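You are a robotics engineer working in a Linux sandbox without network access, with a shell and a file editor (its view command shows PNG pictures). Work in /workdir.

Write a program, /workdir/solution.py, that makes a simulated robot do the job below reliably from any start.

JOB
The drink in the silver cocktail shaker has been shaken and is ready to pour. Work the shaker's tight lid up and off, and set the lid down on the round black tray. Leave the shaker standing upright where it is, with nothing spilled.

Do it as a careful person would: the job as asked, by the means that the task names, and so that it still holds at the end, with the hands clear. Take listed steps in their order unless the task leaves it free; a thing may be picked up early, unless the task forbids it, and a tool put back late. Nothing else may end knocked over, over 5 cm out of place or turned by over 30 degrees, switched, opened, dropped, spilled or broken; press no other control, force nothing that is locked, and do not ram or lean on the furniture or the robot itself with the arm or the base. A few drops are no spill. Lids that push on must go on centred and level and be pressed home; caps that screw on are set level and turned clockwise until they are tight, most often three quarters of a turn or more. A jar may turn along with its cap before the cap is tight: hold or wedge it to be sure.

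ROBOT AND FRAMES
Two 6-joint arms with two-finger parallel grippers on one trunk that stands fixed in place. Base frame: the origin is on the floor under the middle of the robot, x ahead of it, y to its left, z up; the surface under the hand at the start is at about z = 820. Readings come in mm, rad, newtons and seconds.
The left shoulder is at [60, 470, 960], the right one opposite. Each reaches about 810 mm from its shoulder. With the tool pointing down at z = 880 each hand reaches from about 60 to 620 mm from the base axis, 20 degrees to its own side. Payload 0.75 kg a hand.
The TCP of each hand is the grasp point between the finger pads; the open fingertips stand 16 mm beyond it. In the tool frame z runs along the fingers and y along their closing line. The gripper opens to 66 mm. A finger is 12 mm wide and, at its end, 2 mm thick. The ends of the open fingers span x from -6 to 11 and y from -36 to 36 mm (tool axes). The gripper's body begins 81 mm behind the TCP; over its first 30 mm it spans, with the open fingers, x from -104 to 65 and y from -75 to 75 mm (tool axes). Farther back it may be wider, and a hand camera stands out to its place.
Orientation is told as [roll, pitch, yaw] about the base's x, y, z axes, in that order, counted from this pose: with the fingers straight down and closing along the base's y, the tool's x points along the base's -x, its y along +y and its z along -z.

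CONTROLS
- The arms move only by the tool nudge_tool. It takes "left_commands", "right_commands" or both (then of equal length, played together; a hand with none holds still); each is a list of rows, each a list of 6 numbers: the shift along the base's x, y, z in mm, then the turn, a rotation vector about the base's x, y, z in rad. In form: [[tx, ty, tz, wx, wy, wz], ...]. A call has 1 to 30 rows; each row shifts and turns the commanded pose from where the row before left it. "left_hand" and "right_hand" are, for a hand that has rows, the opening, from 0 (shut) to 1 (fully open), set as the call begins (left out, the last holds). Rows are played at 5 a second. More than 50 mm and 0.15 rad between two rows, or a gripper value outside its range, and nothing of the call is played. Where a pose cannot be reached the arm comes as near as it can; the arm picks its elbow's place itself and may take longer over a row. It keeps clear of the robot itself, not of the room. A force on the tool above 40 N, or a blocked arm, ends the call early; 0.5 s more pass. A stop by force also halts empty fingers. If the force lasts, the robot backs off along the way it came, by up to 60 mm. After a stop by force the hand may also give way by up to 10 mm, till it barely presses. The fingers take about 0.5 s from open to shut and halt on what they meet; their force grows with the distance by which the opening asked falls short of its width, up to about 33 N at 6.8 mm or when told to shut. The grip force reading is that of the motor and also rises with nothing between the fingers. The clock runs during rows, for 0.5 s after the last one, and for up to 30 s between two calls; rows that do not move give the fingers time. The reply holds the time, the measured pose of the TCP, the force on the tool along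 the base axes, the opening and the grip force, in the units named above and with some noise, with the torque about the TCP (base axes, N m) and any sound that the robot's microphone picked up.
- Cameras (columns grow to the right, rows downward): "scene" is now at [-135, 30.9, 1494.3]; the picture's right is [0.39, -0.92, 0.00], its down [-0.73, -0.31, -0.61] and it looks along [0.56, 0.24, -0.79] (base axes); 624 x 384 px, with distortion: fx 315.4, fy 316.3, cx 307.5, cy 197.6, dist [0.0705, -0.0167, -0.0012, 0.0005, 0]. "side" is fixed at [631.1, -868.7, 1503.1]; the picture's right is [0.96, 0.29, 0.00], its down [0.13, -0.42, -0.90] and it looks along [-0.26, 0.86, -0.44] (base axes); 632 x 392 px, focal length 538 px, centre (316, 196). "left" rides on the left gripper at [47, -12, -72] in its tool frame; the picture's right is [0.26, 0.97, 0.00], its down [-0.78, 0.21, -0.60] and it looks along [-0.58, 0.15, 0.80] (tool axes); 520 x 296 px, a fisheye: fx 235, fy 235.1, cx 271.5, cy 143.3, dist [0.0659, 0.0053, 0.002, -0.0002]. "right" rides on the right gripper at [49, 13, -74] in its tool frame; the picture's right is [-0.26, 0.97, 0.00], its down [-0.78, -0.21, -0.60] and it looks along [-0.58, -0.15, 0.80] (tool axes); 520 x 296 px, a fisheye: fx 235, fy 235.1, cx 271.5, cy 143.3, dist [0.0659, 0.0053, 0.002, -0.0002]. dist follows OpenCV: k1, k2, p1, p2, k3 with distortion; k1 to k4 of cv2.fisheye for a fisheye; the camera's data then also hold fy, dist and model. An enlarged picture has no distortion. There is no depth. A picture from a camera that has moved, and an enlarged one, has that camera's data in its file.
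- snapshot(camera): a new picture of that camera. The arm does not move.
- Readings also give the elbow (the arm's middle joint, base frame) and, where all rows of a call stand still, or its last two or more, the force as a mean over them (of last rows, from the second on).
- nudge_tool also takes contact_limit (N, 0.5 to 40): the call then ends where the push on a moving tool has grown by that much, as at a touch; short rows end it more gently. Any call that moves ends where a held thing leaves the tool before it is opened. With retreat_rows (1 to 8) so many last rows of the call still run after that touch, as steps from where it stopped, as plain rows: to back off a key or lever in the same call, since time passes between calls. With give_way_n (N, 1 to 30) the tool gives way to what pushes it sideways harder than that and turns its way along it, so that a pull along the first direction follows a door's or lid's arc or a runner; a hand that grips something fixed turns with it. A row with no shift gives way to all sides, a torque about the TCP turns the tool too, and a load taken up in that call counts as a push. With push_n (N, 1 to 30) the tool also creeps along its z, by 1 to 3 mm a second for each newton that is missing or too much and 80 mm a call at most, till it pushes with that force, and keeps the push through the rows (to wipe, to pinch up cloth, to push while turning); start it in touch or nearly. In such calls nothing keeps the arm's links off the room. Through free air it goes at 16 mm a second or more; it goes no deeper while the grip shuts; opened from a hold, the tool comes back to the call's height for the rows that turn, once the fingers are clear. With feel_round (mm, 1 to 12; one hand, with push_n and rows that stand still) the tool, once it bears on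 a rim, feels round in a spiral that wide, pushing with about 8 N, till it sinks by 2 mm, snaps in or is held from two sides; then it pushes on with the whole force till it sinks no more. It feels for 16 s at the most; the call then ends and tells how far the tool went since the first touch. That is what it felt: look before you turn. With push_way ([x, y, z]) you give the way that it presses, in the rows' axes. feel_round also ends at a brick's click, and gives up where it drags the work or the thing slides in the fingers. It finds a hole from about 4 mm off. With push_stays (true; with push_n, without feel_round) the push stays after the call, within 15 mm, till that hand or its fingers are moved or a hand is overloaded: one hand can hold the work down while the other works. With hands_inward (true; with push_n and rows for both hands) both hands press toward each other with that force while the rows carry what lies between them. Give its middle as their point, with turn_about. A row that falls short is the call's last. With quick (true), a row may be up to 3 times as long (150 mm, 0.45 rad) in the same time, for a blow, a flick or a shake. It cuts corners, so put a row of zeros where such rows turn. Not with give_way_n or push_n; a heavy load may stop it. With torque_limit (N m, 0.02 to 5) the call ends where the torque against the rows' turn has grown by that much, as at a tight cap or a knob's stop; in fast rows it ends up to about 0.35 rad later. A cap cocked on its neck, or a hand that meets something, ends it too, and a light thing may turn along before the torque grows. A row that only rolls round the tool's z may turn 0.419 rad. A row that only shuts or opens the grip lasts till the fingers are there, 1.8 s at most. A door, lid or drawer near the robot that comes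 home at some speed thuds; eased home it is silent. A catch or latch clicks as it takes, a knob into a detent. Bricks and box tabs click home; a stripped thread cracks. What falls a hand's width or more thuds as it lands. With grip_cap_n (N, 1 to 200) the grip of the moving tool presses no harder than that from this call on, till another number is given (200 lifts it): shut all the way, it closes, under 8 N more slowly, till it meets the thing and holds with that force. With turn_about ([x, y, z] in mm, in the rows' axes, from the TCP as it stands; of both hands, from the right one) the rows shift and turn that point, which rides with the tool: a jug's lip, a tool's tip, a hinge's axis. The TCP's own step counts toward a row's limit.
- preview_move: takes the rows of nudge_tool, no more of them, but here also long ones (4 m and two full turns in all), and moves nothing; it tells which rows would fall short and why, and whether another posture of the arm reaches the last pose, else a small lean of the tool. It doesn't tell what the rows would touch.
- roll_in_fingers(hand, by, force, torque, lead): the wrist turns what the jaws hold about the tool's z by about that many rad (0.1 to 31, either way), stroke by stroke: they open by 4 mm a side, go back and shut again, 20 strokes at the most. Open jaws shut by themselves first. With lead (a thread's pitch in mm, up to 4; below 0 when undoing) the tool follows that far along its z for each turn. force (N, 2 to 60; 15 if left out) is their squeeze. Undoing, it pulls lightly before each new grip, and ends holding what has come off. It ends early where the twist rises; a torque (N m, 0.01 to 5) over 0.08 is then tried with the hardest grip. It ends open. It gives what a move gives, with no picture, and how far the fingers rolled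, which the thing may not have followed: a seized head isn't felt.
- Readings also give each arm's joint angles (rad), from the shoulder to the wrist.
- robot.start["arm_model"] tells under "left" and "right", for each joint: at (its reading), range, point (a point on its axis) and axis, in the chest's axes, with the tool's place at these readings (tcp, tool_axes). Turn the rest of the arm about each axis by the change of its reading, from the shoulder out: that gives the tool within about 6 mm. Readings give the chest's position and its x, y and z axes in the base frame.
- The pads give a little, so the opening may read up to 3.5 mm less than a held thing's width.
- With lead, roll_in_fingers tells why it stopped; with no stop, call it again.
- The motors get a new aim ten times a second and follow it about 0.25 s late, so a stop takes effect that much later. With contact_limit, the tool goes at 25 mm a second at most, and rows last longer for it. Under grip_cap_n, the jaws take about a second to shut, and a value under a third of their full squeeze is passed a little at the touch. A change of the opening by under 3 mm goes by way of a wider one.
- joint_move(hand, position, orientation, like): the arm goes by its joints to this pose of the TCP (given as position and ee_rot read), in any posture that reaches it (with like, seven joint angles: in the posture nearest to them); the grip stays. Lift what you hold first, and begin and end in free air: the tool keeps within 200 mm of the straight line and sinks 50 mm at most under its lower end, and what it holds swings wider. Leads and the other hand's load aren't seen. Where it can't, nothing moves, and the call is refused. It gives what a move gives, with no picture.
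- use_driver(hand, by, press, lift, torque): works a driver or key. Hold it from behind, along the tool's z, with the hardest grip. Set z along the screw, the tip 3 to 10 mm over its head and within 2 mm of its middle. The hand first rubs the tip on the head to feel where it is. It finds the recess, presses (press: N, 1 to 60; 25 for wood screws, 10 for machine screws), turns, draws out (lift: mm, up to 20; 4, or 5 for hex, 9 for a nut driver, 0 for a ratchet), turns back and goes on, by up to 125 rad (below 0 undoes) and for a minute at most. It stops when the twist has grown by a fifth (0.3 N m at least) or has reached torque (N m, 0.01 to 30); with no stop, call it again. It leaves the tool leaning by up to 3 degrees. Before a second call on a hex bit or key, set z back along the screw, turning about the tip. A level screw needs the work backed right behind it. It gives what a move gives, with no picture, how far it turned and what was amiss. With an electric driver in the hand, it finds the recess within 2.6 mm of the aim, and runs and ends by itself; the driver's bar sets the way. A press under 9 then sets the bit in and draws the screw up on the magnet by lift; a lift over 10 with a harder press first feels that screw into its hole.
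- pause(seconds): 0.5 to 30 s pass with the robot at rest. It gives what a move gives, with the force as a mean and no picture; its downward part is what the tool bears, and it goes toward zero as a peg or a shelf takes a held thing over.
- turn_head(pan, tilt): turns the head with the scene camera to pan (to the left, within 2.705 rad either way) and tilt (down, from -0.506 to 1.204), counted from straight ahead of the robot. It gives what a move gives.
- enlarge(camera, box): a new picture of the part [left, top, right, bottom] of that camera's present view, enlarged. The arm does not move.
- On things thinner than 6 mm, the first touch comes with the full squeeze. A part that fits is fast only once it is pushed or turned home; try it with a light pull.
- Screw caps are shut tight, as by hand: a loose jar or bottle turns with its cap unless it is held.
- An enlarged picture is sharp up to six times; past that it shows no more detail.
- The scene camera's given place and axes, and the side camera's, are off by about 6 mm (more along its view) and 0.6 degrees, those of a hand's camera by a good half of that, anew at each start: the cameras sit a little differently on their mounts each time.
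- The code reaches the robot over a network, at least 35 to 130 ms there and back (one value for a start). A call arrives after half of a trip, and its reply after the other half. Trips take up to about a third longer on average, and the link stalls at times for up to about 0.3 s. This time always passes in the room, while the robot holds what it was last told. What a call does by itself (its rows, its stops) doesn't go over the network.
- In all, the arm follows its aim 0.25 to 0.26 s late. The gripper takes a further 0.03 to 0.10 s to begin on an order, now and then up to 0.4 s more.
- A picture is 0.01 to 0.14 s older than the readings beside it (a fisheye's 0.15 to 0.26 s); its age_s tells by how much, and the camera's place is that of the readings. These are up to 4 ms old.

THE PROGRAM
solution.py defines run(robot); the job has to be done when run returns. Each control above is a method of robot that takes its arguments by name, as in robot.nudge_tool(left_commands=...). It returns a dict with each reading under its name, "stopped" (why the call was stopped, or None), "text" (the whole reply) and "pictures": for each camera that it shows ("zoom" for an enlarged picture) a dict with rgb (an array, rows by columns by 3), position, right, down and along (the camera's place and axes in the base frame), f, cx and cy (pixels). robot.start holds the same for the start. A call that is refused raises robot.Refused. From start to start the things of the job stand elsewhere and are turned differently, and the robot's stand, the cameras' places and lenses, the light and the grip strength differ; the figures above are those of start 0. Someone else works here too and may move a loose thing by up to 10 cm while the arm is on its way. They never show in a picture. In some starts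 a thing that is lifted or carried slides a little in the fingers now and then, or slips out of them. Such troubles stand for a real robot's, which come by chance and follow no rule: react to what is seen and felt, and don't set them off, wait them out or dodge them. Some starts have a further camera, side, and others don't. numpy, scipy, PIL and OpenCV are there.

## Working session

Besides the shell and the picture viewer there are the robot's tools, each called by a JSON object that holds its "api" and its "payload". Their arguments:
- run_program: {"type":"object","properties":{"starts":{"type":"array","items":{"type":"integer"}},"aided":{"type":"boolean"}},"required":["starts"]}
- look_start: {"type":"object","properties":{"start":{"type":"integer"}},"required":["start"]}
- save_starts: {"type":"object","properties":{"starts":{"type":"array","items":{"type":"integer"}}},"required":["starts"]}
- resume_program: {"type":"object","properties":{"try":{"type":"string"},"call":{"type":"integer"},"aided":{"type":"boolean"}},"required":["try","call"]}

Start 0 reads:
time_s: 0.0
left_position: [270.0, 106.2, 1090.9]
left_ee_rot: [0.01, 0.007, -0.002]
left_force: [-0.7, -0.7, -0.3]
left_moment: [0.02, -0.04, 0.02]
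left_width: 65.9
left_grasp_force: 0.1
left_joint angles: [1.047, 0.232, 0.0, 1.162, 0.002, 1.759, 1.045]
left_elbow: [124.4, 361.9, 1236.4]
right_position: [261.0, -126.3, 1091.8]
right_ee_rot: [-0.009, 0.005, 0.002]
right_force: [-0.6, 0.1, 0.0]
right_moment: [-0.04, 0.04, -0.04]
right_width: 66.0
right_grasp_force: 0.1
right_joint angles: [1.042, 0.148, 0.0, 1.276, 0.0, 1.728, 1.04]
right_elbow: [111.0, -378.5, 1249.1]
chest position: [0.1, 0.1, 960.0]
chest axes: [[1.0, -0.0002, 0.0], [0.0002, 1.0, 0.0], [0.0, 0.0, 1.0]]
head pan, tilt: [0.405, 0.915]
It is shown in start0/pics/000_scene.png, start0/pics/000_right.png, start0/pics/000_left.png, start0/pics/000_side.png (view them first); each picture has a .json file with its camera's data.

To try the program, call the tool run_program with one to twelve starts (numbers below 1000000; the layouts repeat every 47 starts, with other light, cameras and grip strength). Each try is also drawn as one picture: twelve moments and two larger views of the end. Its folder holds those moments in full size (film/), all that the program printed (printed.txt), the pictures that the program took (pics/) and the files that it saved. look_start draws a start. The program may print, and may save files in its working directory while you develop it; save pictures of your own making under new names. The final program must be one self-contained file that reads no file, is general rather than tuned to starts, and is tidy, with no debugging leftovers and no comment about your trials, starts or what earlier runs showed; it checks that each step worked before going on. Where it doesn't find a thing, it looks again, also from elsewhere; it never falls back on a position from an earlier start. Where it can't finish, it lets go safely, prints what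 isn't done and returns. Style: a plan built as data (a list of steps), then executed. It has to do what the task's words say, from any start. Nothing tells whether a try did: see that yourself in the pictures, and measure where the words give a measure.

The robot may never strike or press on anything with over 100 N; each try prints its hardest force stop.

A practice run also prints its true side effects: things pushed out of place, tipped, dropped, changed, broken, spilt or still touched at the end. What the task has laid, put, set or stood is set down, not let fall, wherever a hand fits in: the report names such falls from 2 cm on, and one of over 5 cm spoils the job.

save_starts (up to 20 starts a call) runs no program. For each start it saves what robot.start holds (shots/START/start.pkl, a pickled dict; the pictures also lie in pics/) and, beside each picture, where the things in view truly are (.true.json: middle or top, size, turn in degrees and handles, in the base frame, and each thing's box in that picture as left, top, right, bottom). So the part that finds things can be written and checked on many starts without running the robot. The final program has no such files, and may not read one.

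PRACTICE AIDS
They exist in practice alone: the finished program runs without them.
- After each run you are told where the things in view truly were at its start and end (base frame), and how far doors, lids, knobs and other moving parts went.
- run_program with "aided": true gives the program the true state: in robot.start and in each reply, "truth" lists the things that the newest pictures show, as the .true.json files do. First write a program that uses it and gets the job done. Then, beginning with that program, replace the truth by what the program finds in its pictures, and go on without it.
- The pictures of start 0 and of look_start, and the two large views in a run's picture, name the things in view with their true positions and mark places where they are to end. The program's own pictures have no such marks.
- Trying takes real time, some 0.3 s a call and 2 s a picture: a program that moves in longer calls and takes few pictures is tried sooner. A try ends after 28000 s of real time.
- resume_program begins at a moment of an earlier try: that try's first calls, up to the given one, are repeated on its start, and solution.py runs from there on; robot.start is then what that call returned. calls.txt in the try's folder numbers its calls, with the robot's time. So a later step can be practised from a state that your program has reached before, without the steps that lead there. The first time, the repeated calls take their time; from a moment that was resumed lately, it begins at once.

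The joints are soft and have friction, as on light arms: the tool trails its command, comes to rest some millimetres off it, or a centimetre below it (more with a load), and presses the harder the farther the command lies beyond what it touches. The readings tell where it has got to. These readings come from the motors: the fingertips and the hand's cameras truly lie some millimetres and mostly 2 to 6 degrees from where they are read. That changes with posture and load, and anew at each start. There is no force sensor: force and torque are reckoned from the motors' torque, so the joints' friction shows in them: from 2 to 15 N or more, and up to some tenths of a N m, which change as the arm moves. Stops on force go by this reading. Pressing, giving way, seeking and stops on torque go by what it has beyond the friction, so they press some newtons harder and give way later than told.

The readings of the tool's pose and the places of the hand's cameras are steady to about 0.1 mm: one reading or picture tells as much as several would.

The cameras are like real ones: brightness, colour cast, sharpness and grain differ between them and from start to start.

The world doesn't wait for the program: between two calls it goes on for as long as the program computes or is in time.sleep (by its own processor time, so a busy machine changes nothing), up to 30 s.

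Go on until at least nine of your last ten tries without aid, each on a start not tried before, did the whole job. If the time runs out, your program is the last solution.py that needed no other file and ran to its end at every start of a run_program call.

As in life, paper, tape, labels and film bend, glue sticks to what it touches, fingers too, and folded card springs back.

```bash
cd /workdir; ls -laR . | head -50; cat start0/pics/*.json; nproc; free -g
```

```text
.:
total 16
drwxr-xr-x  4 agent agent 4096 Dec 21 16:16 .
drwxr-xr-x 22 root  root  4096 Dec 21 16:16 ..
drwxr-xr-x  2 agent agent 4096 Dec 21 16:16 pics
drwxr-xr-x  3 agent agent 4096 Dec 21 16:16 start0

./pics:
total 8
drwxr-xr-x 2 agent agent 4096 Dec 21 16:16 .
drwxr-xr-x 4 agent agent 4096 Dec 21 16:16 ..

./start0:
total 12
drwxr-xr-x 3 agent agent 4096 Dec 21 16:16 .
drwxr-xr-x 4 agent agent 4096 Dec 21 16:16 ..
drwxr-xr-x 2 agent agent 4096 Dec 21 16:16 pics

./start0/pics:
total 1076
drwxr-xr-x 2 agent agent   4096 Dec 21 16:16 .
drwxr-xr-x 3 agent agent   4096 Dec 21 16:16 ..
-rw-r--r-- 1 agent agent    269 Jan  1  1970 000_left.json
-rw-r--r-- 1 agent agent 198329 Jan  1  1970 000_left.png
-rw-r--r-- 1 agent agent    273 Jan  1  1970 000_right.json
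-rw-r--r-- 1 agent agent 205028 Jan  1  1970 000_right.png
-rw-r--r-- 1 agent agent    275 Jan  1  1970 000_scene.json
-rw-r--r-- 1 agent agent 312716 Jan  1  1970 000_scene.png
-rw-r--r-- 1 agent agent    196 Jan  1  1970 000_side.json
-rw-r--r-- 1 agent agent 349053 Jan  1  1970 000_side.png
{"position": [223.7, 93.6, 1163.0], "right": [-0.2547, 0.9669, 0.0132], "down": [0.7797, 0.1973, 0.5943], "along": [0.572, 0.1616, -0.8042], "f": 235.0, "cx": 271.5, "cy": 143.3, "fy": 235.1, "dist": [0.0659, 0.0053, 0.002, -0.0002], "model": "fisheye", "age_s": 0.236}{"position": [213.0, -113.7, 1165.4], "right": [0.2547, 0.967, -0.0086], "down": [0.7786, -0.1999, 0.5948], "along": [0.5735, -0.1583, -0.8038], "f": 235.0, "cx": 271.5, "cy": 143.3, "fy": 235.1, "dist": [0.0659, 0.0053, 0.002, -0.0002], "model": "fisheye", "age_s": 0.189}{"position": [-135.0, 30.9, 1494.3], "right": [0.3935, -0.9193, 0.0], "down": [-0.7282, -0.3117, -0.6104], "along": [0.5612, 0.2402, -0.7921], "f": 315.4, "cx": 307.5, "cy": 197.6, "fy": 316.3, "dist": [0.0705, -0.0167, -0.0012, 0.0005, 0], "model": "radial", "age_s": 0.138}{"position": [631.1, -868.7, 1503.1], "right": [0.9557, 0.2943, 0.0], "down": [0.1291, -0.4192, -0.8987], "along": [-0.2645, 0.8589, -0.4386], "f": 538.5, "cx": 316.0, "cy": 196.0, "age_s": 0.118}2
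               total        used        free      shared  buff/cache   available
Mem:               3           0           3           0           0           3
Swap:              0           0           0
```

View /workdir/start0/pics/000_scene.png

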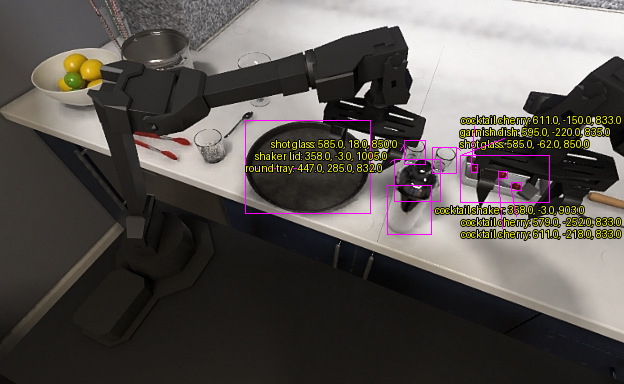

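View /workdir/start0/pics/000_right.png

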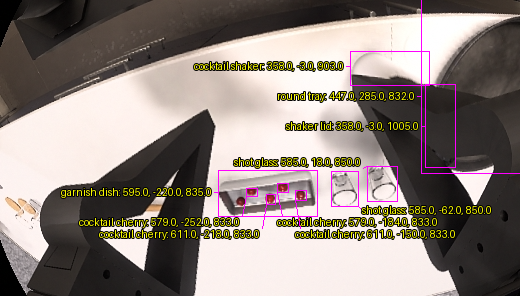

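View /workdir/start0/pics/000_left.png

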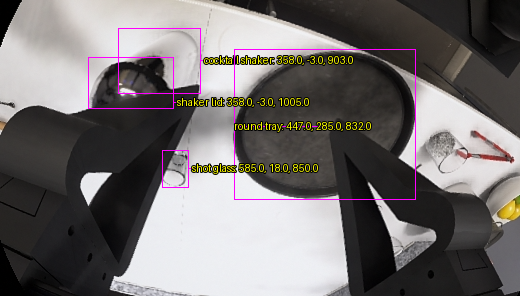

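View /workdir/start0/pics/000_side.png

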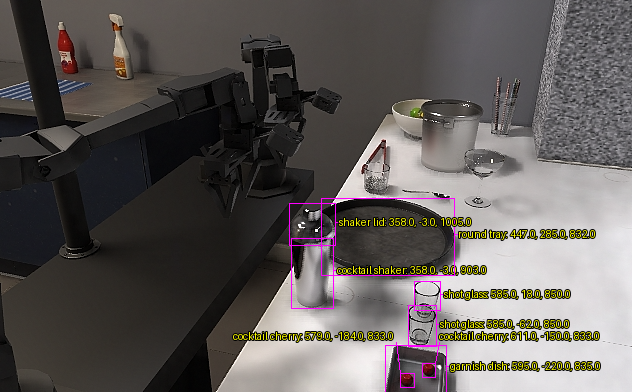

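{"api": "save_starts", "payload": {"starts": [0,1,2,3,4,5,6,7,8,9,10,11,12,13,14,15,16,17,18,19]}}

```text
shots/0: start.pkl, pics/000_scene.true.json, pics/000_right.true.json, pics/000_left.true.json, pics/000_side.true.json
shots/1: start.pkl, pics/000_scene.true.json, pics/000_right.true.json, pics/000_left.true.json, pics/000_side.true.json
shots/2: start.pkl, pics/000_scene.true.json, pics/000_right.true.json, pics/000_left.true.json, pics/000_side.true.json
shots/3: start.pkl, pics/000_scene.true.json, pics/000_right.true.json, pics/000_left.true.json, pics/000_side.true.json
shots/4: start.pkl, pics/000_scene.true.json, pics/000_right.true.json, pics/000_left.true.json, pics/000_side.true.json
shots/5: start.pkl, pics/000_scene.true.json, pics/000_right.true.json, pics/000_left.true.json, pics/000_side.true.json
shots/6: start.pkl, pics/000_scene.true.json, pics/000_right.true.json, pics/000_left.true.json, pics/000_side.true.json
shots/7: start.pkl, pics/000_scene.true.json, pics/000_right.true.json, pics/000_left.true.json, pics/000_side.true.json
shots/8: start.pkl, pics/000_scene.true.json, pics/000_right.true.json, pics/000_left.true.json, pics/000_side.true.json
shots/9: start.pkl, pics/000_scene.true.json, pics/000_right.true.json, pics/000_left.true.json, pics/000_side.true.json
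shots/10: start.pkl, pics/000_scene.true.json, pics/000_right.true.json, pics/000_left.true.json, pics/000_side.true.json
shots/11: start.pkl, pics/000_scene.true.json, pics/000_right.true.json, pics/000_left.true.json, pics/000_side.true.json
shots/12: start.pkl, pics/000_scene.true.json, pics/000_right.true.json, pics/000_left.true.json, pics/000_side.true.json
shots/13: start.pkl, pics/000_scene.true.json, pics/000_right.true.json, pics/000_left.true.json, pics/000_side.true.json
shots/14: start.pkl, pics/000_scene.true.json, pics/000_right.true.json, pics/000_left.true.json, pics/000_side.true.json
shots/15: start.pkl, pics/000_scene.true.json, pics/000_right.true.json, pics/000_left.true.json, pics/000_side.true.json
shots/16: start.pkl, pics/000_scene.true.json, pics/000_right.true.json, pics/000_left.true.json, pics/000_side.true.json
shots/17: start.pkl, pics/000_scene.true.json, pics/000_right.true.json, pics/000_left.true.json, pics/000_side.true.json
shots/18: start.pkl, pics/000_scene.true.json, pics/000_right.true.json, pics/000_left.true.json, pics/000_side.true.json
shots/19: start.pkl, pics/000_scene.true.json, pics/000_right.true.json, pics/000_left.true.json, pics/000_side.true.json
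```

```bash
cd /workdir; ls shots/0 shots/0/pics; cat shots/0/pics/000_scene.true.json; echo; python3 -c "
import pickle,pprint
d=pickle.load(open('shots/0/start.pkl','rb'))
for k,v in d.items():
    if k=='pictures':
        for c,p in v.items(): print(c,{a:(b if a!='rgb' else b.shape) for a,b in p.items()})
    else: print(k,':'); pprint.pprint(v,width=160)
"; python3 -V; pip list 2>/dev/null
```

```text
shots/0:
pics
start.pkl

shots/0/pics:
000_left.json
000_left.png
000_left.true.json
000_right.json
000_right.png
000_right.true.json
000_scene.json
000_scene.png
000_scene.true.json
000_side.json
000_side.png
000_side.true.json
{"time_s": 0.0, "things": [{"name": "cocktail shaker", "centre": [358.0, -3.0, 903.0], "size": [83.0, 81.0, 165.0], "yaw": 94.0, "tilt": 0, "foot_top_z": [820.0, 985.0], "box": [387, 185, 431, 234]}, {"name": "round tray", "centre": [447.0, 285.0, 832.0], "size": [350.0, 350.0, 24.0], "yaw": -95.0, "tilt": 0, "foot_top_z": [820.0, 844.0], "box": [245, 120, 370, 213]}, {"name": "shaker lid", "centre": [358.0, -3.0, 1005.0], "size": [90.0, 90.0, 57.0], "yaw": 94.0, "tilt": 0, "foot_top_z": [976.0, 1033.0], "box": [394, 159, 440, 201]}, {"name": "shot glass", "centre": [585.0, 18.0, 850.0], "size": [50.0, 49.0, 60.0], "yaw": -90.0, "tilt": 0, "foot_top_z": [820.0, 880.0], "box": [404, 140, 425, 164]}, {"name": "cocktail cherry", "centre": [579.0, -184.0, 833.0], "size": [21.0, 20.0, 19.0], "yaw": -40.0, "tilt": 0, "foot_top_z": [824.0, 843.0]}, {"name": "shot glass", "centre": [585.0, -62.0, 850.0], "size": [50.0, 49.0, 60.0], "yaw": -90.0, "tilt": 0, "foot_top_z": [820.0, 880.0], "box": [432, 147, 456, 173]}, {"name": "cocktail cherry", "centre": [579.0, -252.0, 833.0], "size": [21.0, 20.0, 19.0], "yaw": 60.0, "tilt": 0, "foot_top_z": [824.0, 843.0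], "box": [511, 182, 521, 190]}, {"name": "garnish dish", "centre": [595.0, -220.0, 835.0], "size": [200.0, 90.0, 30.0], "yaw": -88.0, "tilt": 0, "foot_top_z": [820.0, 850.0], "box": [460, 155, 549, 202]}, {"name": "cocktail cherry", "centre": [611.0, -150.0, 833.0], "size": [21.0, 20.0, 19.0], "yaw": -90.0, "tilt": 0, "foot_top_z": [824.0, 843.0], "box": [471, 164, 477, 172]}, {"name": "cocktail cherry", "centre": [611.0, -218.0, 833.0], "size": [21.0, 20.0, 19.0], "yaw": 10.0, "tilt": 0, "foot_top_z": [824.0, 843.0], "box": [498, 171, 507, 178]}]}
stopped :
None
text :
('time_s: 0.0\n'
 'left_position: [270.0, 106.2, 1090.9]\n'
 'left_ee_rot: [0.01, 0.007, -0.002]\n'
 'left_force: [-0.7, -0.7, -0.3]\n'
 'left_moment: [0.02, -0.04, 0.02]\n'
 'left_width: 65.9\n'
 'left_grasp_force: 0.1\n'
 'left_joint angles: [1.047, 0.232, 0.0, 1.162, 0.002, 1.759, 1.045]\n'
 'left_elbow: [124.4, 361.9, 1236.4]\n'
 'right_position: [261.0, -126.3, 1091.8]\n'
 'right_ee_rot: [-0.009, 0.005, 0.002]\n'
 'right_force: [-0.6, 0.1, 0.0]\n'
 'right_moment: [-0.04, 0.04, -0.04]\n'
 'right_width: 66.0\n'
 'right_grasp_force: 0.1\n'
 'right_joint angles: [1.042, 0.148, 0.0, 1.276, 0.0, 1.728, 1.04]\n'
 'right_elbow: [111.0, -378.5, 1249.1]\n'
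 'chest position: [0.1, 0.1, 960.0]\n'
 'chest axes: [[1.0, -0.0002, 0.0], [0.0002, 1.0, 0.0], [0.0, 0.0, 1.0]]\n'
 'head pan, tilt: [0.405, 0.915]')
time_s :
0.0
left_position :
[270.0, 106.2, 1090.9]
left_ee_rot :
[0.01, 0.007, -0.002]
left_force :
[-0.7, -0.7, -0.3]
left_moment :
[0.02, -0.04, 0.02]
left_width :
65.9
left_grasp_force :
0.1
left_joint angles :
[1.047, 0.232, 0.0, 1.162, 0.002, 1.759, 1.045]
left_elbow :
[124.4, 361.9, 1236.4]
right_position :
[261.0, -126.3, 1091.8]
right_ee_rot :
[-0.009, 0.005, 0.002]
right_force :
[-0.6, 0.1, 0.0]
right_moment :
[-0.04, 0.04, -0.04]
right_width :
66.0
right_grasp_force :
0.1
right_joint angles :
[1.042, 0.148, 0.0, 1.276, 0.0, 1.728, 1.04]
right_elbow :
[111.0, -378.5, 1249.1]
chest position :
[0.1, 0.1, 960.0]
chest axes :
[[1.0, -0.0002, 0.0], [0.0002, 1.0, 0.0], [0.0, 0.0, 1.0]]
head pan, tilt :
[0.405, 0.915]
scene {'position': array([-135. ,   30.9, 1494.3]), 'right': array([ 0.3935, -0.9193,  0.    ]), 'down': array([-0.7282, -0.3117, -0.6104]), 'along': array([ 0.5612,  0.2402, -0.7921]), 'f': 315.4, 'cx': 307.5, 'cy': 197.6, 'fy': 316.3, 'dist': array([ 0.0705, -0.0167, -0.0012,  0.0005,  0.    ]), 'model': 'radial', 'age_s': 0.138, 'rgb': (384, 624, 3)}
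right {'position': array([ 213. , -113.7, 1165.4]), 'right': array([ 0.2547,  0.967 , -0.0086]), 'down': array([ 0.7786, -0.1999,  0.5948]), 'along': array([ 0.5735, -0.1583, -0.8038]), 'f': 235.0, 'cx': 271.5, 'cy': 143.3, 'fy': 235.1, 'dist': array([ 0.0659,  0.0053,  0.002 , -0.0002]), 'model': 'fisheye', 'age_s': 0.189, 'rgb': (296, 520, 3)}
left {'position': array([ 223.7,   93.6, 1163. ]), 'right': array([-0.2547,  0.9669,  0.0132]), 'down': array([0.7797, 0.1973, 0.5943]), 'along': array([ 0.572 ,  0.1616, -0.8042]), 'f': 235.0, 'cx': 271.5, 'cy': 143.3, 'fy': 235.1, 'dist': array([ 0.0659,  0.0053,  0.002 , -0.0002]), 'model': 'fisheye', 'age_s': 0.236, 'rgb': (296, 520, 3)}
side {'position': array([ 631.1, -868.7, 1503.1]), 'right': array([0.9557, 0.2943, 0.    ]), 'down': array([ 0.1291, -0.4192, -0.8987]), 'along': array([-0.2645,  0.8589, -0.4386]), 'f': 538.5, 'cx': 316.0, 'cy': 196.0, 'age_s': 0.118, 'rgb': (392, 632, 3)}
arm_model :
{'left': {'at': [1.0465, 0.23283, 0.0, 1.16204, 0.00122, 1.75982, 1.04475],
          'axis': [[0.0, 0.0, -1.0],
                   [0.8656, 0.5007, 0.0],
                   [0.0, 0.0, 0.0],
                   [0.8656, 0.5007, 0.0],
                   [-0.4929, 0.8523, -0.175],
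                   [0.8658, 0.5005, -0.0012],
                   [0.0076, -0.0108, 0.9999]],
          'point': [[60.0, 470.0, -48.0],
                    [60.0, 470.0, 0.0],
                    [60.0, 470.0, 0.0],
                    [123.7, 359.9, 278.2],
                    [222.2, 189.5, 313.2],
                    [271.5, 104.2, 330.7],
                    [270.7, 105.4, 225.9]],
          'range': [[-3.05433, 3.05433], [-1.81514, 1.22173], [0.0, 0.0], [0.03491, 3.10669], [-3.05433, 3.05433], [-1.8326, 2.19911], [-3.05433, 3.05433]],
          'slides': [False, False, False, False, False, False, False],
          'tcp': [270.1, 106.4, 130.9],
          'tool_axes': [[-1.0, 0.0012, 0.0068], [0.0012, 0.9999, 0.0108], [-0.0068, 0.0108, -0.9999]]},
 'right': {'at': [1.04179, 0.14923, 0.0, 1.27601, 0.00035, 1.72718, 1.03987],
           'axis': [[0.0, 0.0, 1.0],
                    [-0.8633, 0.5047, 0.0],
                    [0.0, 0.0, 0.0],
                    [-0.8633, 0.5047, 0.0],
                    [0.4994, 0.8541, 0.1451],
                    [-0.8633, 0.5047, 0.0004],
                    [-0.0057, -0.0091, -0.9999]],
           'point': [[60.0, -470.0, -48.1],
                     [60.0, -470.0, 0.0],
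                     [60.0, -470.0, 0.0],
                     [112.2, -380.7, 287.8],
                     [212.1, -209.9, 316.8],
                     [262.0, -124.4, 331.4],
                     [261.4, -125.4, 226.6]],
           'range': [[-3.05433, 3.05433], [-1.81514, 1.22173], [0.0, 0.0], [0.03491, 3.10669], [-3.05433, 3.05433], [-1.8326, 2.19911], [-3.05433, 3.05433]],
           'slides': [False, False, False, False, False, False, False],
           'tcp': [261.0, -126.3, 131.6],
           'tool_axes': [[-1.0, -0.0011, 0.005], [-0.0012, 1.0, -0.009], [-0.005, -0.0091, -0.9999]]}}
Python 3.13.15
```

{"api": "save_starts", "payload": {"starts": [20,21,22,23,24,25,26,27,28,29]}}

```text
shots/20: start.pkl, pics/000_scene.true.json, pics/000_right.true.json, pics/000_left.true.json, pics/000_side.true.json
shots/21: start.pkl, pics/000_scene.true.json, pics/000_right.true.json, pics/000_left.true.json, pics/000_side.true.json
shots/22: start.pkl, pics/000_scene.true.json, pics/000_right.true.json, pics/000_left.true.json, pics/000_side.true.json
shots/23: start.pkl, pics/000_scene.true.json, pics/000_right.true.json, pics/000_left.true.json, pics/000_side.true.json
shots/24: start.pkl, pics/000_scene.true.json, pics/000_right.true.json, pics/000_left.true.json, pics/000_side.true.json
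shots/25: start.pkl, pics/000_scene.true.json, pics/000_right.true.json, pics/000_left.true.json, pics/000_side.true.json
shots/26: start.pkl, pics/000_scene.true.json, pics/000_right.true.json, pics/000_left.true.json, pics/000_side.true.json
shots/27: start.pkl, pics/000_scene.true.json, pics/000_right.true.json, pics/000_left.true.json, pics/000_side.true.json
shots/28: start.pkl, pics/000_scene.true.json, pics/000_right.true.json, pics/000_left.true.json, pics/000_side.true.json
shots/29: start.pkl, pics/000_scene.true.json, pics/000_right.true.json, pics/000_left.true.json, pics/000_side.true.json
```

```bash
cd /workdir; cat > tab.py <<'E'
import pickle,json,glob,numpy as np
for s in range(30):
    d=pickle.load(open(f'shots/{s}/start.pkl','rb'))
    T={}
    for f in glob.glob(f'shots/{s}/pics/*.true.json'):
        for t in json.load(open(f))['things']: T[t['name']]=t
    print(s,[ (n[-6:],T[n]['centre'],T[n]['size'],T[n]['foot_top_z']) for n in ['cocktail shaker','shaker lid','round tray'] if n in T], d['left_position'],d['right_position'],d['head pan, tilt'],list(d['pictures']))
E
python3 tab.py; python3 -c "
import cv2,scipy,numpy;print(cv2.__version__,scipy.__version__,numpy.__version__)
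import importlib
for m in ['torch','sklearn','matplotlib','numba','mujoco','skimage']:
    try: importlib.import_module(m);print(m,'ok')
    except Exception as e: print(m,'no')
"; which gcc
python3 -c "
import cv2,numpy as np
for c in ['scene','side']:
    ims=[cv2.imread(f'shots/{s}/pics/000_{c}.png') for s in range(12)]
    ims=[cv2.resize(i,(624,384)) for i in ims]
    cv2.imwrite(f'pics/m_{c}.png',np.vstack([np.hstack(ims[i*3:i*3+3]) for i in range(4)]))
"
```

```text
0 [('shaker', [358.0, -3.0, 903.0], [83.0, 81.0, 165.0], [820.0, 985.0]), ('er lid', [358.0, -3.0, 1005.0], [90.0, 90.0, 57.0], [976.0, 1033.0]), ('d tray', [447.0, 285.0, 832.0], [350.0, 350.0, 24.0], [820.0, 844.0])] [270.0, 106.2, 1090.9] [261.0, -126.3, 1091.8] [0.405, 0.915] ['scene', 'right', 'left', 'side']
1 [('shaker', [440.0, 78.0, 903.0], [83.0, 81.0, 165.0], [820.0, 985.0]), ('er lid', [440.0, 78.0, 1005.0], [90.0, 90.0, 57.0], [976.0, 1033.0]), ('d tray', [515.0, 341.0, 832.0], [350.0, 350.0, 24.0], [820.0, 844.0])] [342.1, 241.0, 1091.8] [281.0, -71.3, 1090.2] [0.291, 0.829] ['scene', 'right', 'left', 'side']
2 [('shaker', [356.0, 82.0, 903.0], [83.0, 81.0, 165.0], [820.0, 985.0]), ('er lid', [356.0, 82.0, 1005.0], [90.0, 90.0, 57.0], [976.0, 1033.0]), ('d tray', [602.0, 366.0, 832.0], [350.0, 350.0, 24.0], [820.0, 844.0])] [305.3, 180.7, 1091.9] [287.7, -33.6, 1090.6] [0.62, 0.916] ['scene', 'right', 'left', 'side']
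3 [('shaker', [490.0, -73.0, 903.0], [83.0, 81.0, 165.0], [820.0, 985.0]), ('er lid', [490.0, -73.0, 1005.0], [90.0, 90.0, 57.0], [976.0, 1033.0]), ('d tray', [677.0, 335.0, 832.0], [350.0, 350.0, 24.0], [820.0, 844.0])] [280.3, 76.0, 1090.2] [333.1, -252.6, 1092.3] [0.096, 0.625] ['scene', 'right', 'left', 'side']
4 [('shaker', [383.0, 34.0, 903.0], [83.0, 81.0, 165.0], [820.0, 985.0]), ('er lid', [383.0, 34.0, 1005.0], [90.0, 90.0, 57.0], [976.0, 1033.0]), ('d tray', [479.0, 368.0, 832.0], [350.0, 350.0, 24.0], [820.0, 844.0])] [309.1, 173.9, 1090.8] [275.7, -90.9, 1123.7] [0.265, 0.995] ['scene', 'right', 'left', 'side']
5 [('shaker', [402.0, -36.0, 903.0], [83.0, 81.0, 165.0], [820.0, 985.0]), ('er lid', [402.0, -36.0, 1005.0], [90.0, 90.0, 57.0], [976.0, 1033.0]), ('d tray', [530.0, 264.0, 832.0], [350.0, 350.0, 24.0], [820.0, 844.0])] [267.0, 112.7, 1125.5] [309.3, -172.5, 1134.9] [0.124, 0.686] ['scene', 'right', 'left', 'side']
6 [('shaker', [422.0, 107.0, 903.0], [83.0, 81.0, 165.0], [820.0, 985.0]), ('er lid', [422.0, 107.0, 1005.0], [90.0, 90.0, 57.0], [976.0, 1033.0]), ('d tray', [475.0, 427.0, 832.0], [350.0, 350.0, 24.0], [820.0, 844.0])] [314.4, 276.3, 1126.1] [283.8, -60.3, 1090.3] [0.471, 0.986] ['scene', 'right', 'left', 'side']
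7 [('shaker', [446.0, -65.0, 903.0], [83.0, 81.0, 165.0], [820.0, 985.0]), ('er lid', [446.0, -65.0, 1005.0], [90.0, 90.0, 57.0], [976.0, 1033.0]), ('d tray', [590.0, 308.0, 832.0], [350.0, 350.0, 24.0], [820.0, 844.0])] [281.4, 73.1, 1090.5] [299.8, -188.8, 1091.4] [0.361, 1.072] ['scene', 'right', 'left', 'side']
8 [('shaker', [430.0, 186.0, 903.0], [83.0, 81.0, 165.0], [820.0, 985.0]), ('er lid', [430.0, 186.0, 1005.0], [90.0, 90.0, 57.0], [976.0, 1033.0]), ('d tray', [529.0, 463.0, 832.0], [350.0, 350.0, 24.0], [820.0, 844.0])] [284.5, 307.7, 1177.2] [300.6, -470.5, 1158.5] [0.41, 0.942] ['scene', 'right', 'left', 'side']
9 [('shaker', [512.0, -126.0, 903.0], [83.0, 81.0, 165.0], [820.0, 985.0]), ('er lid', [512.0, -126.0, 1005.0], [90.0, 90.0, 57.0], [976.0, 1033.0]), ('d tray', [532.0, 278.0, 832.0], [350.0, 350.0, 24.0], [820.0, 844.0])] [288.0, 40.3, 1089.9] [291.6, -201.4, 1139.1] [0.244, 0.883] ['scene', 'right', 'left', 'side']
10 [('shaker', [430.0, -6.0, 903.0], [83.0, 81.0, 165.0], [820.0, 985.0]), ('er lid', [430.0, -6.0, 1005.0], [90.0, 90.0, 57.0], [976.0, 1033.0]), ('d tray', [505.0, 295.0, 832.0], [350.0, 350.0, 24.0], [820.0, 844.0])] [263.9, 120.5, 1091.0] [266.6, -112.4, 1125.0] [0.063, 0.92] ['scene', 'right', 'left', 'side']
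11 [('shaker', [506.0, -62.0, 903.0], [83.0, 81.0, 165.0], [820.0, 985.0]), ('er lid', [506.0, -62.0, 1005.0], [90.0, 90.0, 57.0], [976.0, 1033.0]), ('d tray', [482.0, 357.0, 832.0], [350.0, 350.0, 24.0], [820.0, 844.0])] [281.3, 71.1, 1115.5] [306.7, -177.2, 1137.0] [0.225, 0.824] ['scene', 'right', 'left', 'side']
12 [('shaker', [589.0, 47.0, 903.0], [83.0, 81.0, 165.0], [820.0, 985.0]), ('er lid', [589.0, 47.0, 1005.0], [90.0, 90.0, 57.0], [976.0, 1033.0]), ('d tray', [598.0, 336.0, 832.0], [350.0, 350.0, 24.0], [820.0, 844.0])] [264.8, 118.5, 1090.8] [270.4, -104.1, 1127.0] [0.499, 0.85] ['scene', 'right', 'left', 'side']
13 [('shaker', [501.0, -122.0, 903.0], [83.0, 81.0, 165.0], [820.0, 985.0]), ('er lid', [501.0, -122.0, 1005.0], [90.0, 90.0, 57.0], [976.0, 1033.0]), ('d tray', [653.0, 233.0, 832.0], [350.0, 350.0, 24.0], [820.0, 844.0])] [286.7, 45.5, 1090.5] [308.9, -282.5, 1139.0] [0.157, 0.724] ['scene', 'right', 'left', 'side']
14 [('shaker', [383.0, 58.0, 903.0], [83.0, 81.0, 165.0], [820.0, 985.0]), ('er lid', [383.0, 58.0, 1005.0], [90.0, 90.0, 57.0], [976.0, 1033.0]), ('d tray', [573.0, 359.0, 832.0], [350.0, 350.0, 24.0], [820.0, 844.0])] [260.2, 127.7, 1134.2] [275.7, -90.8, 1090.8] [0.209, 0.913] ['scene', 'right', 'left', 'side']
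15 [('shaker', [483.0, -65.0, 903.0], [83.0, 81.0, 165.0], [820.0, 985.0]), ('er lid', [483.0, -65.0, 1005.0], [90.0, 90.0, 57.0], [976.0, 1033.0]), ('d tray', [531.0, 302.0, 832.0], [350.0, 350.0, 24.0], [820.0, 844.0])] [284.1, 59.8, 1090.2] [299.6, -188.7, 1131.8] [0.407, 0.974] ['scene', 'right', 'left', 'side']
16 [('shaker', [505.0, -57.0, 903.0], [83.0, 81.0, 165.0], [820.0, 985.0]), ('er lid', [505.0, -57.0, 1005.0], [90.0, 90.0, 57.0], [976.0, 1033.0]), ('d tray', [482.0, 363.0, 832.0], [350.0, 350.0, 24.0], [820.0, 844.0])] [285.2, 54.3, 1089.9] [260.1, -129.3, 1091.9] [0.304, 0.853] ['scene', 'right', 'left', 'side']
17 [('shaker', [473.0, 106.0, 903.0], [83.0, 81.0, 165.0], [820.0, 985.0]), ('er lid', [473.0, 106.0, 1005.0], [90.0, 90.0, 57.0], [976.0, 1033.0]), ('d tray', [469.0, 474.0, 832.0], [350.0, 350.0, 24.0], [820.0, 844.0])] [324.5, 264.6, 1092.0] [281.8, -66.6, 1090.2] [0.59, 0.717] ['scene', 'right', 'left', 'side']
18 [('shaker', [331.0, -48.0, 903.0], [83.0, 81.0, 165.0], [820.0, 985.0]), ('er lid', [331.0, -48.0, 1005.0], [90.0, 90.0, 57.0], [976.0, 1033.0]), ('d tray', [411.0, 359.0, 832.0], [350.0, 350.0, 24.0], [820.0, 844.0])] [279.4, 76.0, 1090.9] [345.0, -236.9, 1091.1] [0.478, 0.925] ['scene', 'right', 'left', 'side']
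19 [('shaker', [502.0, 73.0, 903.0], [83.0, 81.0, 165.0], [820.0, 985.0]), ('er lid', [502.0, 73.0, 1005.0], [90.0, 90.0, 57.0], [976.0, 1033.0]), ('d tray', [430.0, 351.0, 832.0], [350.0, 350.0, 24.0], [820.0, 844.0])] [308.6, 173.4, 1091.1] [282.7, -65.6, 1090.2] [0.396, 0.876] ['scene', 'right', 'left', 'side']
20 [('shaker', [436.0, 136.0, 903.0], [83.0, 81.0, 165.0], [820.0, 985.0]), ('er lid', [436.0, 136.0, 1005.0], [90.0, 90.0, 57.0], [976.0, 1033.0]), ('d tray', [513.0, 399.0, 832.0], [350.0, 350.0, 24.0], [820.0, 844.0])] [379.6, 327.9, 1092.2] [286.8, -43.5, 1090.2] [0.374, 0.67] ['scene', 'right', 'left', 'side']
21 [('shaker', [470.0, -4.0, 903.0], [83.0, 81.0, 165.0], [820.0, 985.0]), ('er lid', [470.0, -4.0, 1005.0], [90.0, 90.0, 57.0], [976.0, 1033.0]), ('d tray', [576.0, 368.0, 832.0], [350.0, 350.0, 24.0], [820.0, 844.0])] [317.0, 159.0, 1090.6] [275.0, -93.4, 1091.6] [0.375, 0.906] ['scene', 'right', 'left', 'side']
22 [('shaker', [477.0, 37.0, 903.0], [83.0, 81.0, 165.0], [820.0, 985.0]), ('er lid', [477.0, 37.0, 1005.0], [90.0, 90.0, 57.0], [976.0, 1033.0]), ('d tray', [460.0, 430.0, 832.0], [350.0, 350.0, 24.0], [820.0, 844.0])] [307.6, 176.3, 1091.6] [276.0, -89.4, 1090.7] [0.681, 0.742] ['scene', 'right', 'left', 'side']
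23 [('shaker', [559.0, -79.0, 903.0], [83.0, 81.0, 165.0], [820.0, 985.0]), ('er lid', [559.0, -79.0, 1005.0], [90.0, 90.0, 57.0], [976.0, 1033.0]), ('d tray', [585.0, 322.0, 832.0], [350.0, 350.0, 24.0], [820.0, 844.0])] [277.0, 87.1, 1090.3] [347.1, -233.5, 1091.3] [0.082, 0.97] ['scene', 'right', 'left', 'side']
24 [('shaker', [439.0, 26.0, 903.0], [83.0, 81.0, 165.0], [820.0, 985.0]), ('er lid', [439.0, 26.0, 1005.0], [90.0, 90.0, 57.0], [976.0, 1033.0]), ('d tray', [535.0, 290.0, 832.0], [350.0, 350.0, 24.0], [820.0, 844.0])] [304.5, 181.6, 1091.0] [272.4, -100.2, 1091.2] [0.073, 0.778] ['scene', 'right', 'left', 'side']
25 [('shaker', [482.0, 31.0, 903.0], [83.0, 81.0, 165.0], [820.0, 985.0]), ('er lid', [482.0, 31.0, 1005.0], [90.0, 90.0, 57.0], [976.0, 1033.0]), ('d tray', [547.0, 344.0, 832.0], [350.0, 350.0, 24.0], [820.0, 844.0])] [303.2, 183.6, 1125.1] [269.0, -108.2, 1090.9] [0.211, 0.808] ['scene', 'right', 'left', 'side']
26 [('shaker', [409.0, -111.0, 903.0], [83.0, 81.0, 165.0], [820.0, 985.0]), ('er lid', [409.0, -111.0, 1005.0], [90.0, 90.0, 57.0], [976.0, 1033.0]), ('d tray', [552.0, 302.0, 832.0], [350.0, 350.0, 24.0], [820.0, 844.0])] [282.7, 66.6, 1115.0] [308.1, -283.2, 1144.9] [0.361, 1.042] ['scene', 'right', 'left', 'side']
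27 [('shaker', [575.0, -29.0, 903.0], [83.0, 81.0, 165.0], [820.0, 985.0]), ('er lid', [575.0, -29.0, 1005.0], [90.0, 90.0, 57.0], [976.0, 1033.0]), ('d tray', [536.0, 383.0, 832.0], [350.0, 350.0, 24.0], [820.0, 844.0])] [266.4, 114.6, 1129.4] [265.4, -116.1, 1130.4] [0.494, 0.918] ['scene', 'right', 'left', 'side']
28 [('shaker', [420.0, 189.0, 903.0], [83.0, 81.0, 165.0], [820.0, 985.0]), ('er lid', [420.0, 189.0, 1005.0], [90.0, 90.0, 57.0], [976.0, 1033.0]), ('d tray', [499.0, 448.0, 832.0], [350.0, 350.0, 24.0], [820.0, 844.0])] [310.7, 280.7, 1170.7] [300.6, -469.9, 1158.5] [0.784, 0.726] ['scene', 'right', 'left', 'side']
29 [('shaker', [426.0, -34.0, 903.0], [83.0, 81.0, 165.0], [820.0, 985.0]), ('er lid', [426.0, -34.0, 1005.0], [90.0, 90.0, 57.0], [976.0, 1033.0]), ('d tray', [630.0, 426.0, 832.0], [350.0, 350.0, 24.0], [820.0, 844.0])] [275.6, 92.1, 1091.0] [306.7, -176.8, 1091.9] [-0.065, 0.838] ['scene', 'right', 'left', 'side']
4.12.0 1.16.1 2.3.5
torch no
sklearn no
matplotlib no
numba no
mujoco ok
skimage nowhich: no gcc in (/usr/local/sbin:/usr/local/bin:/usr/sbin:/usr/bin:/sbin:/bin)
```

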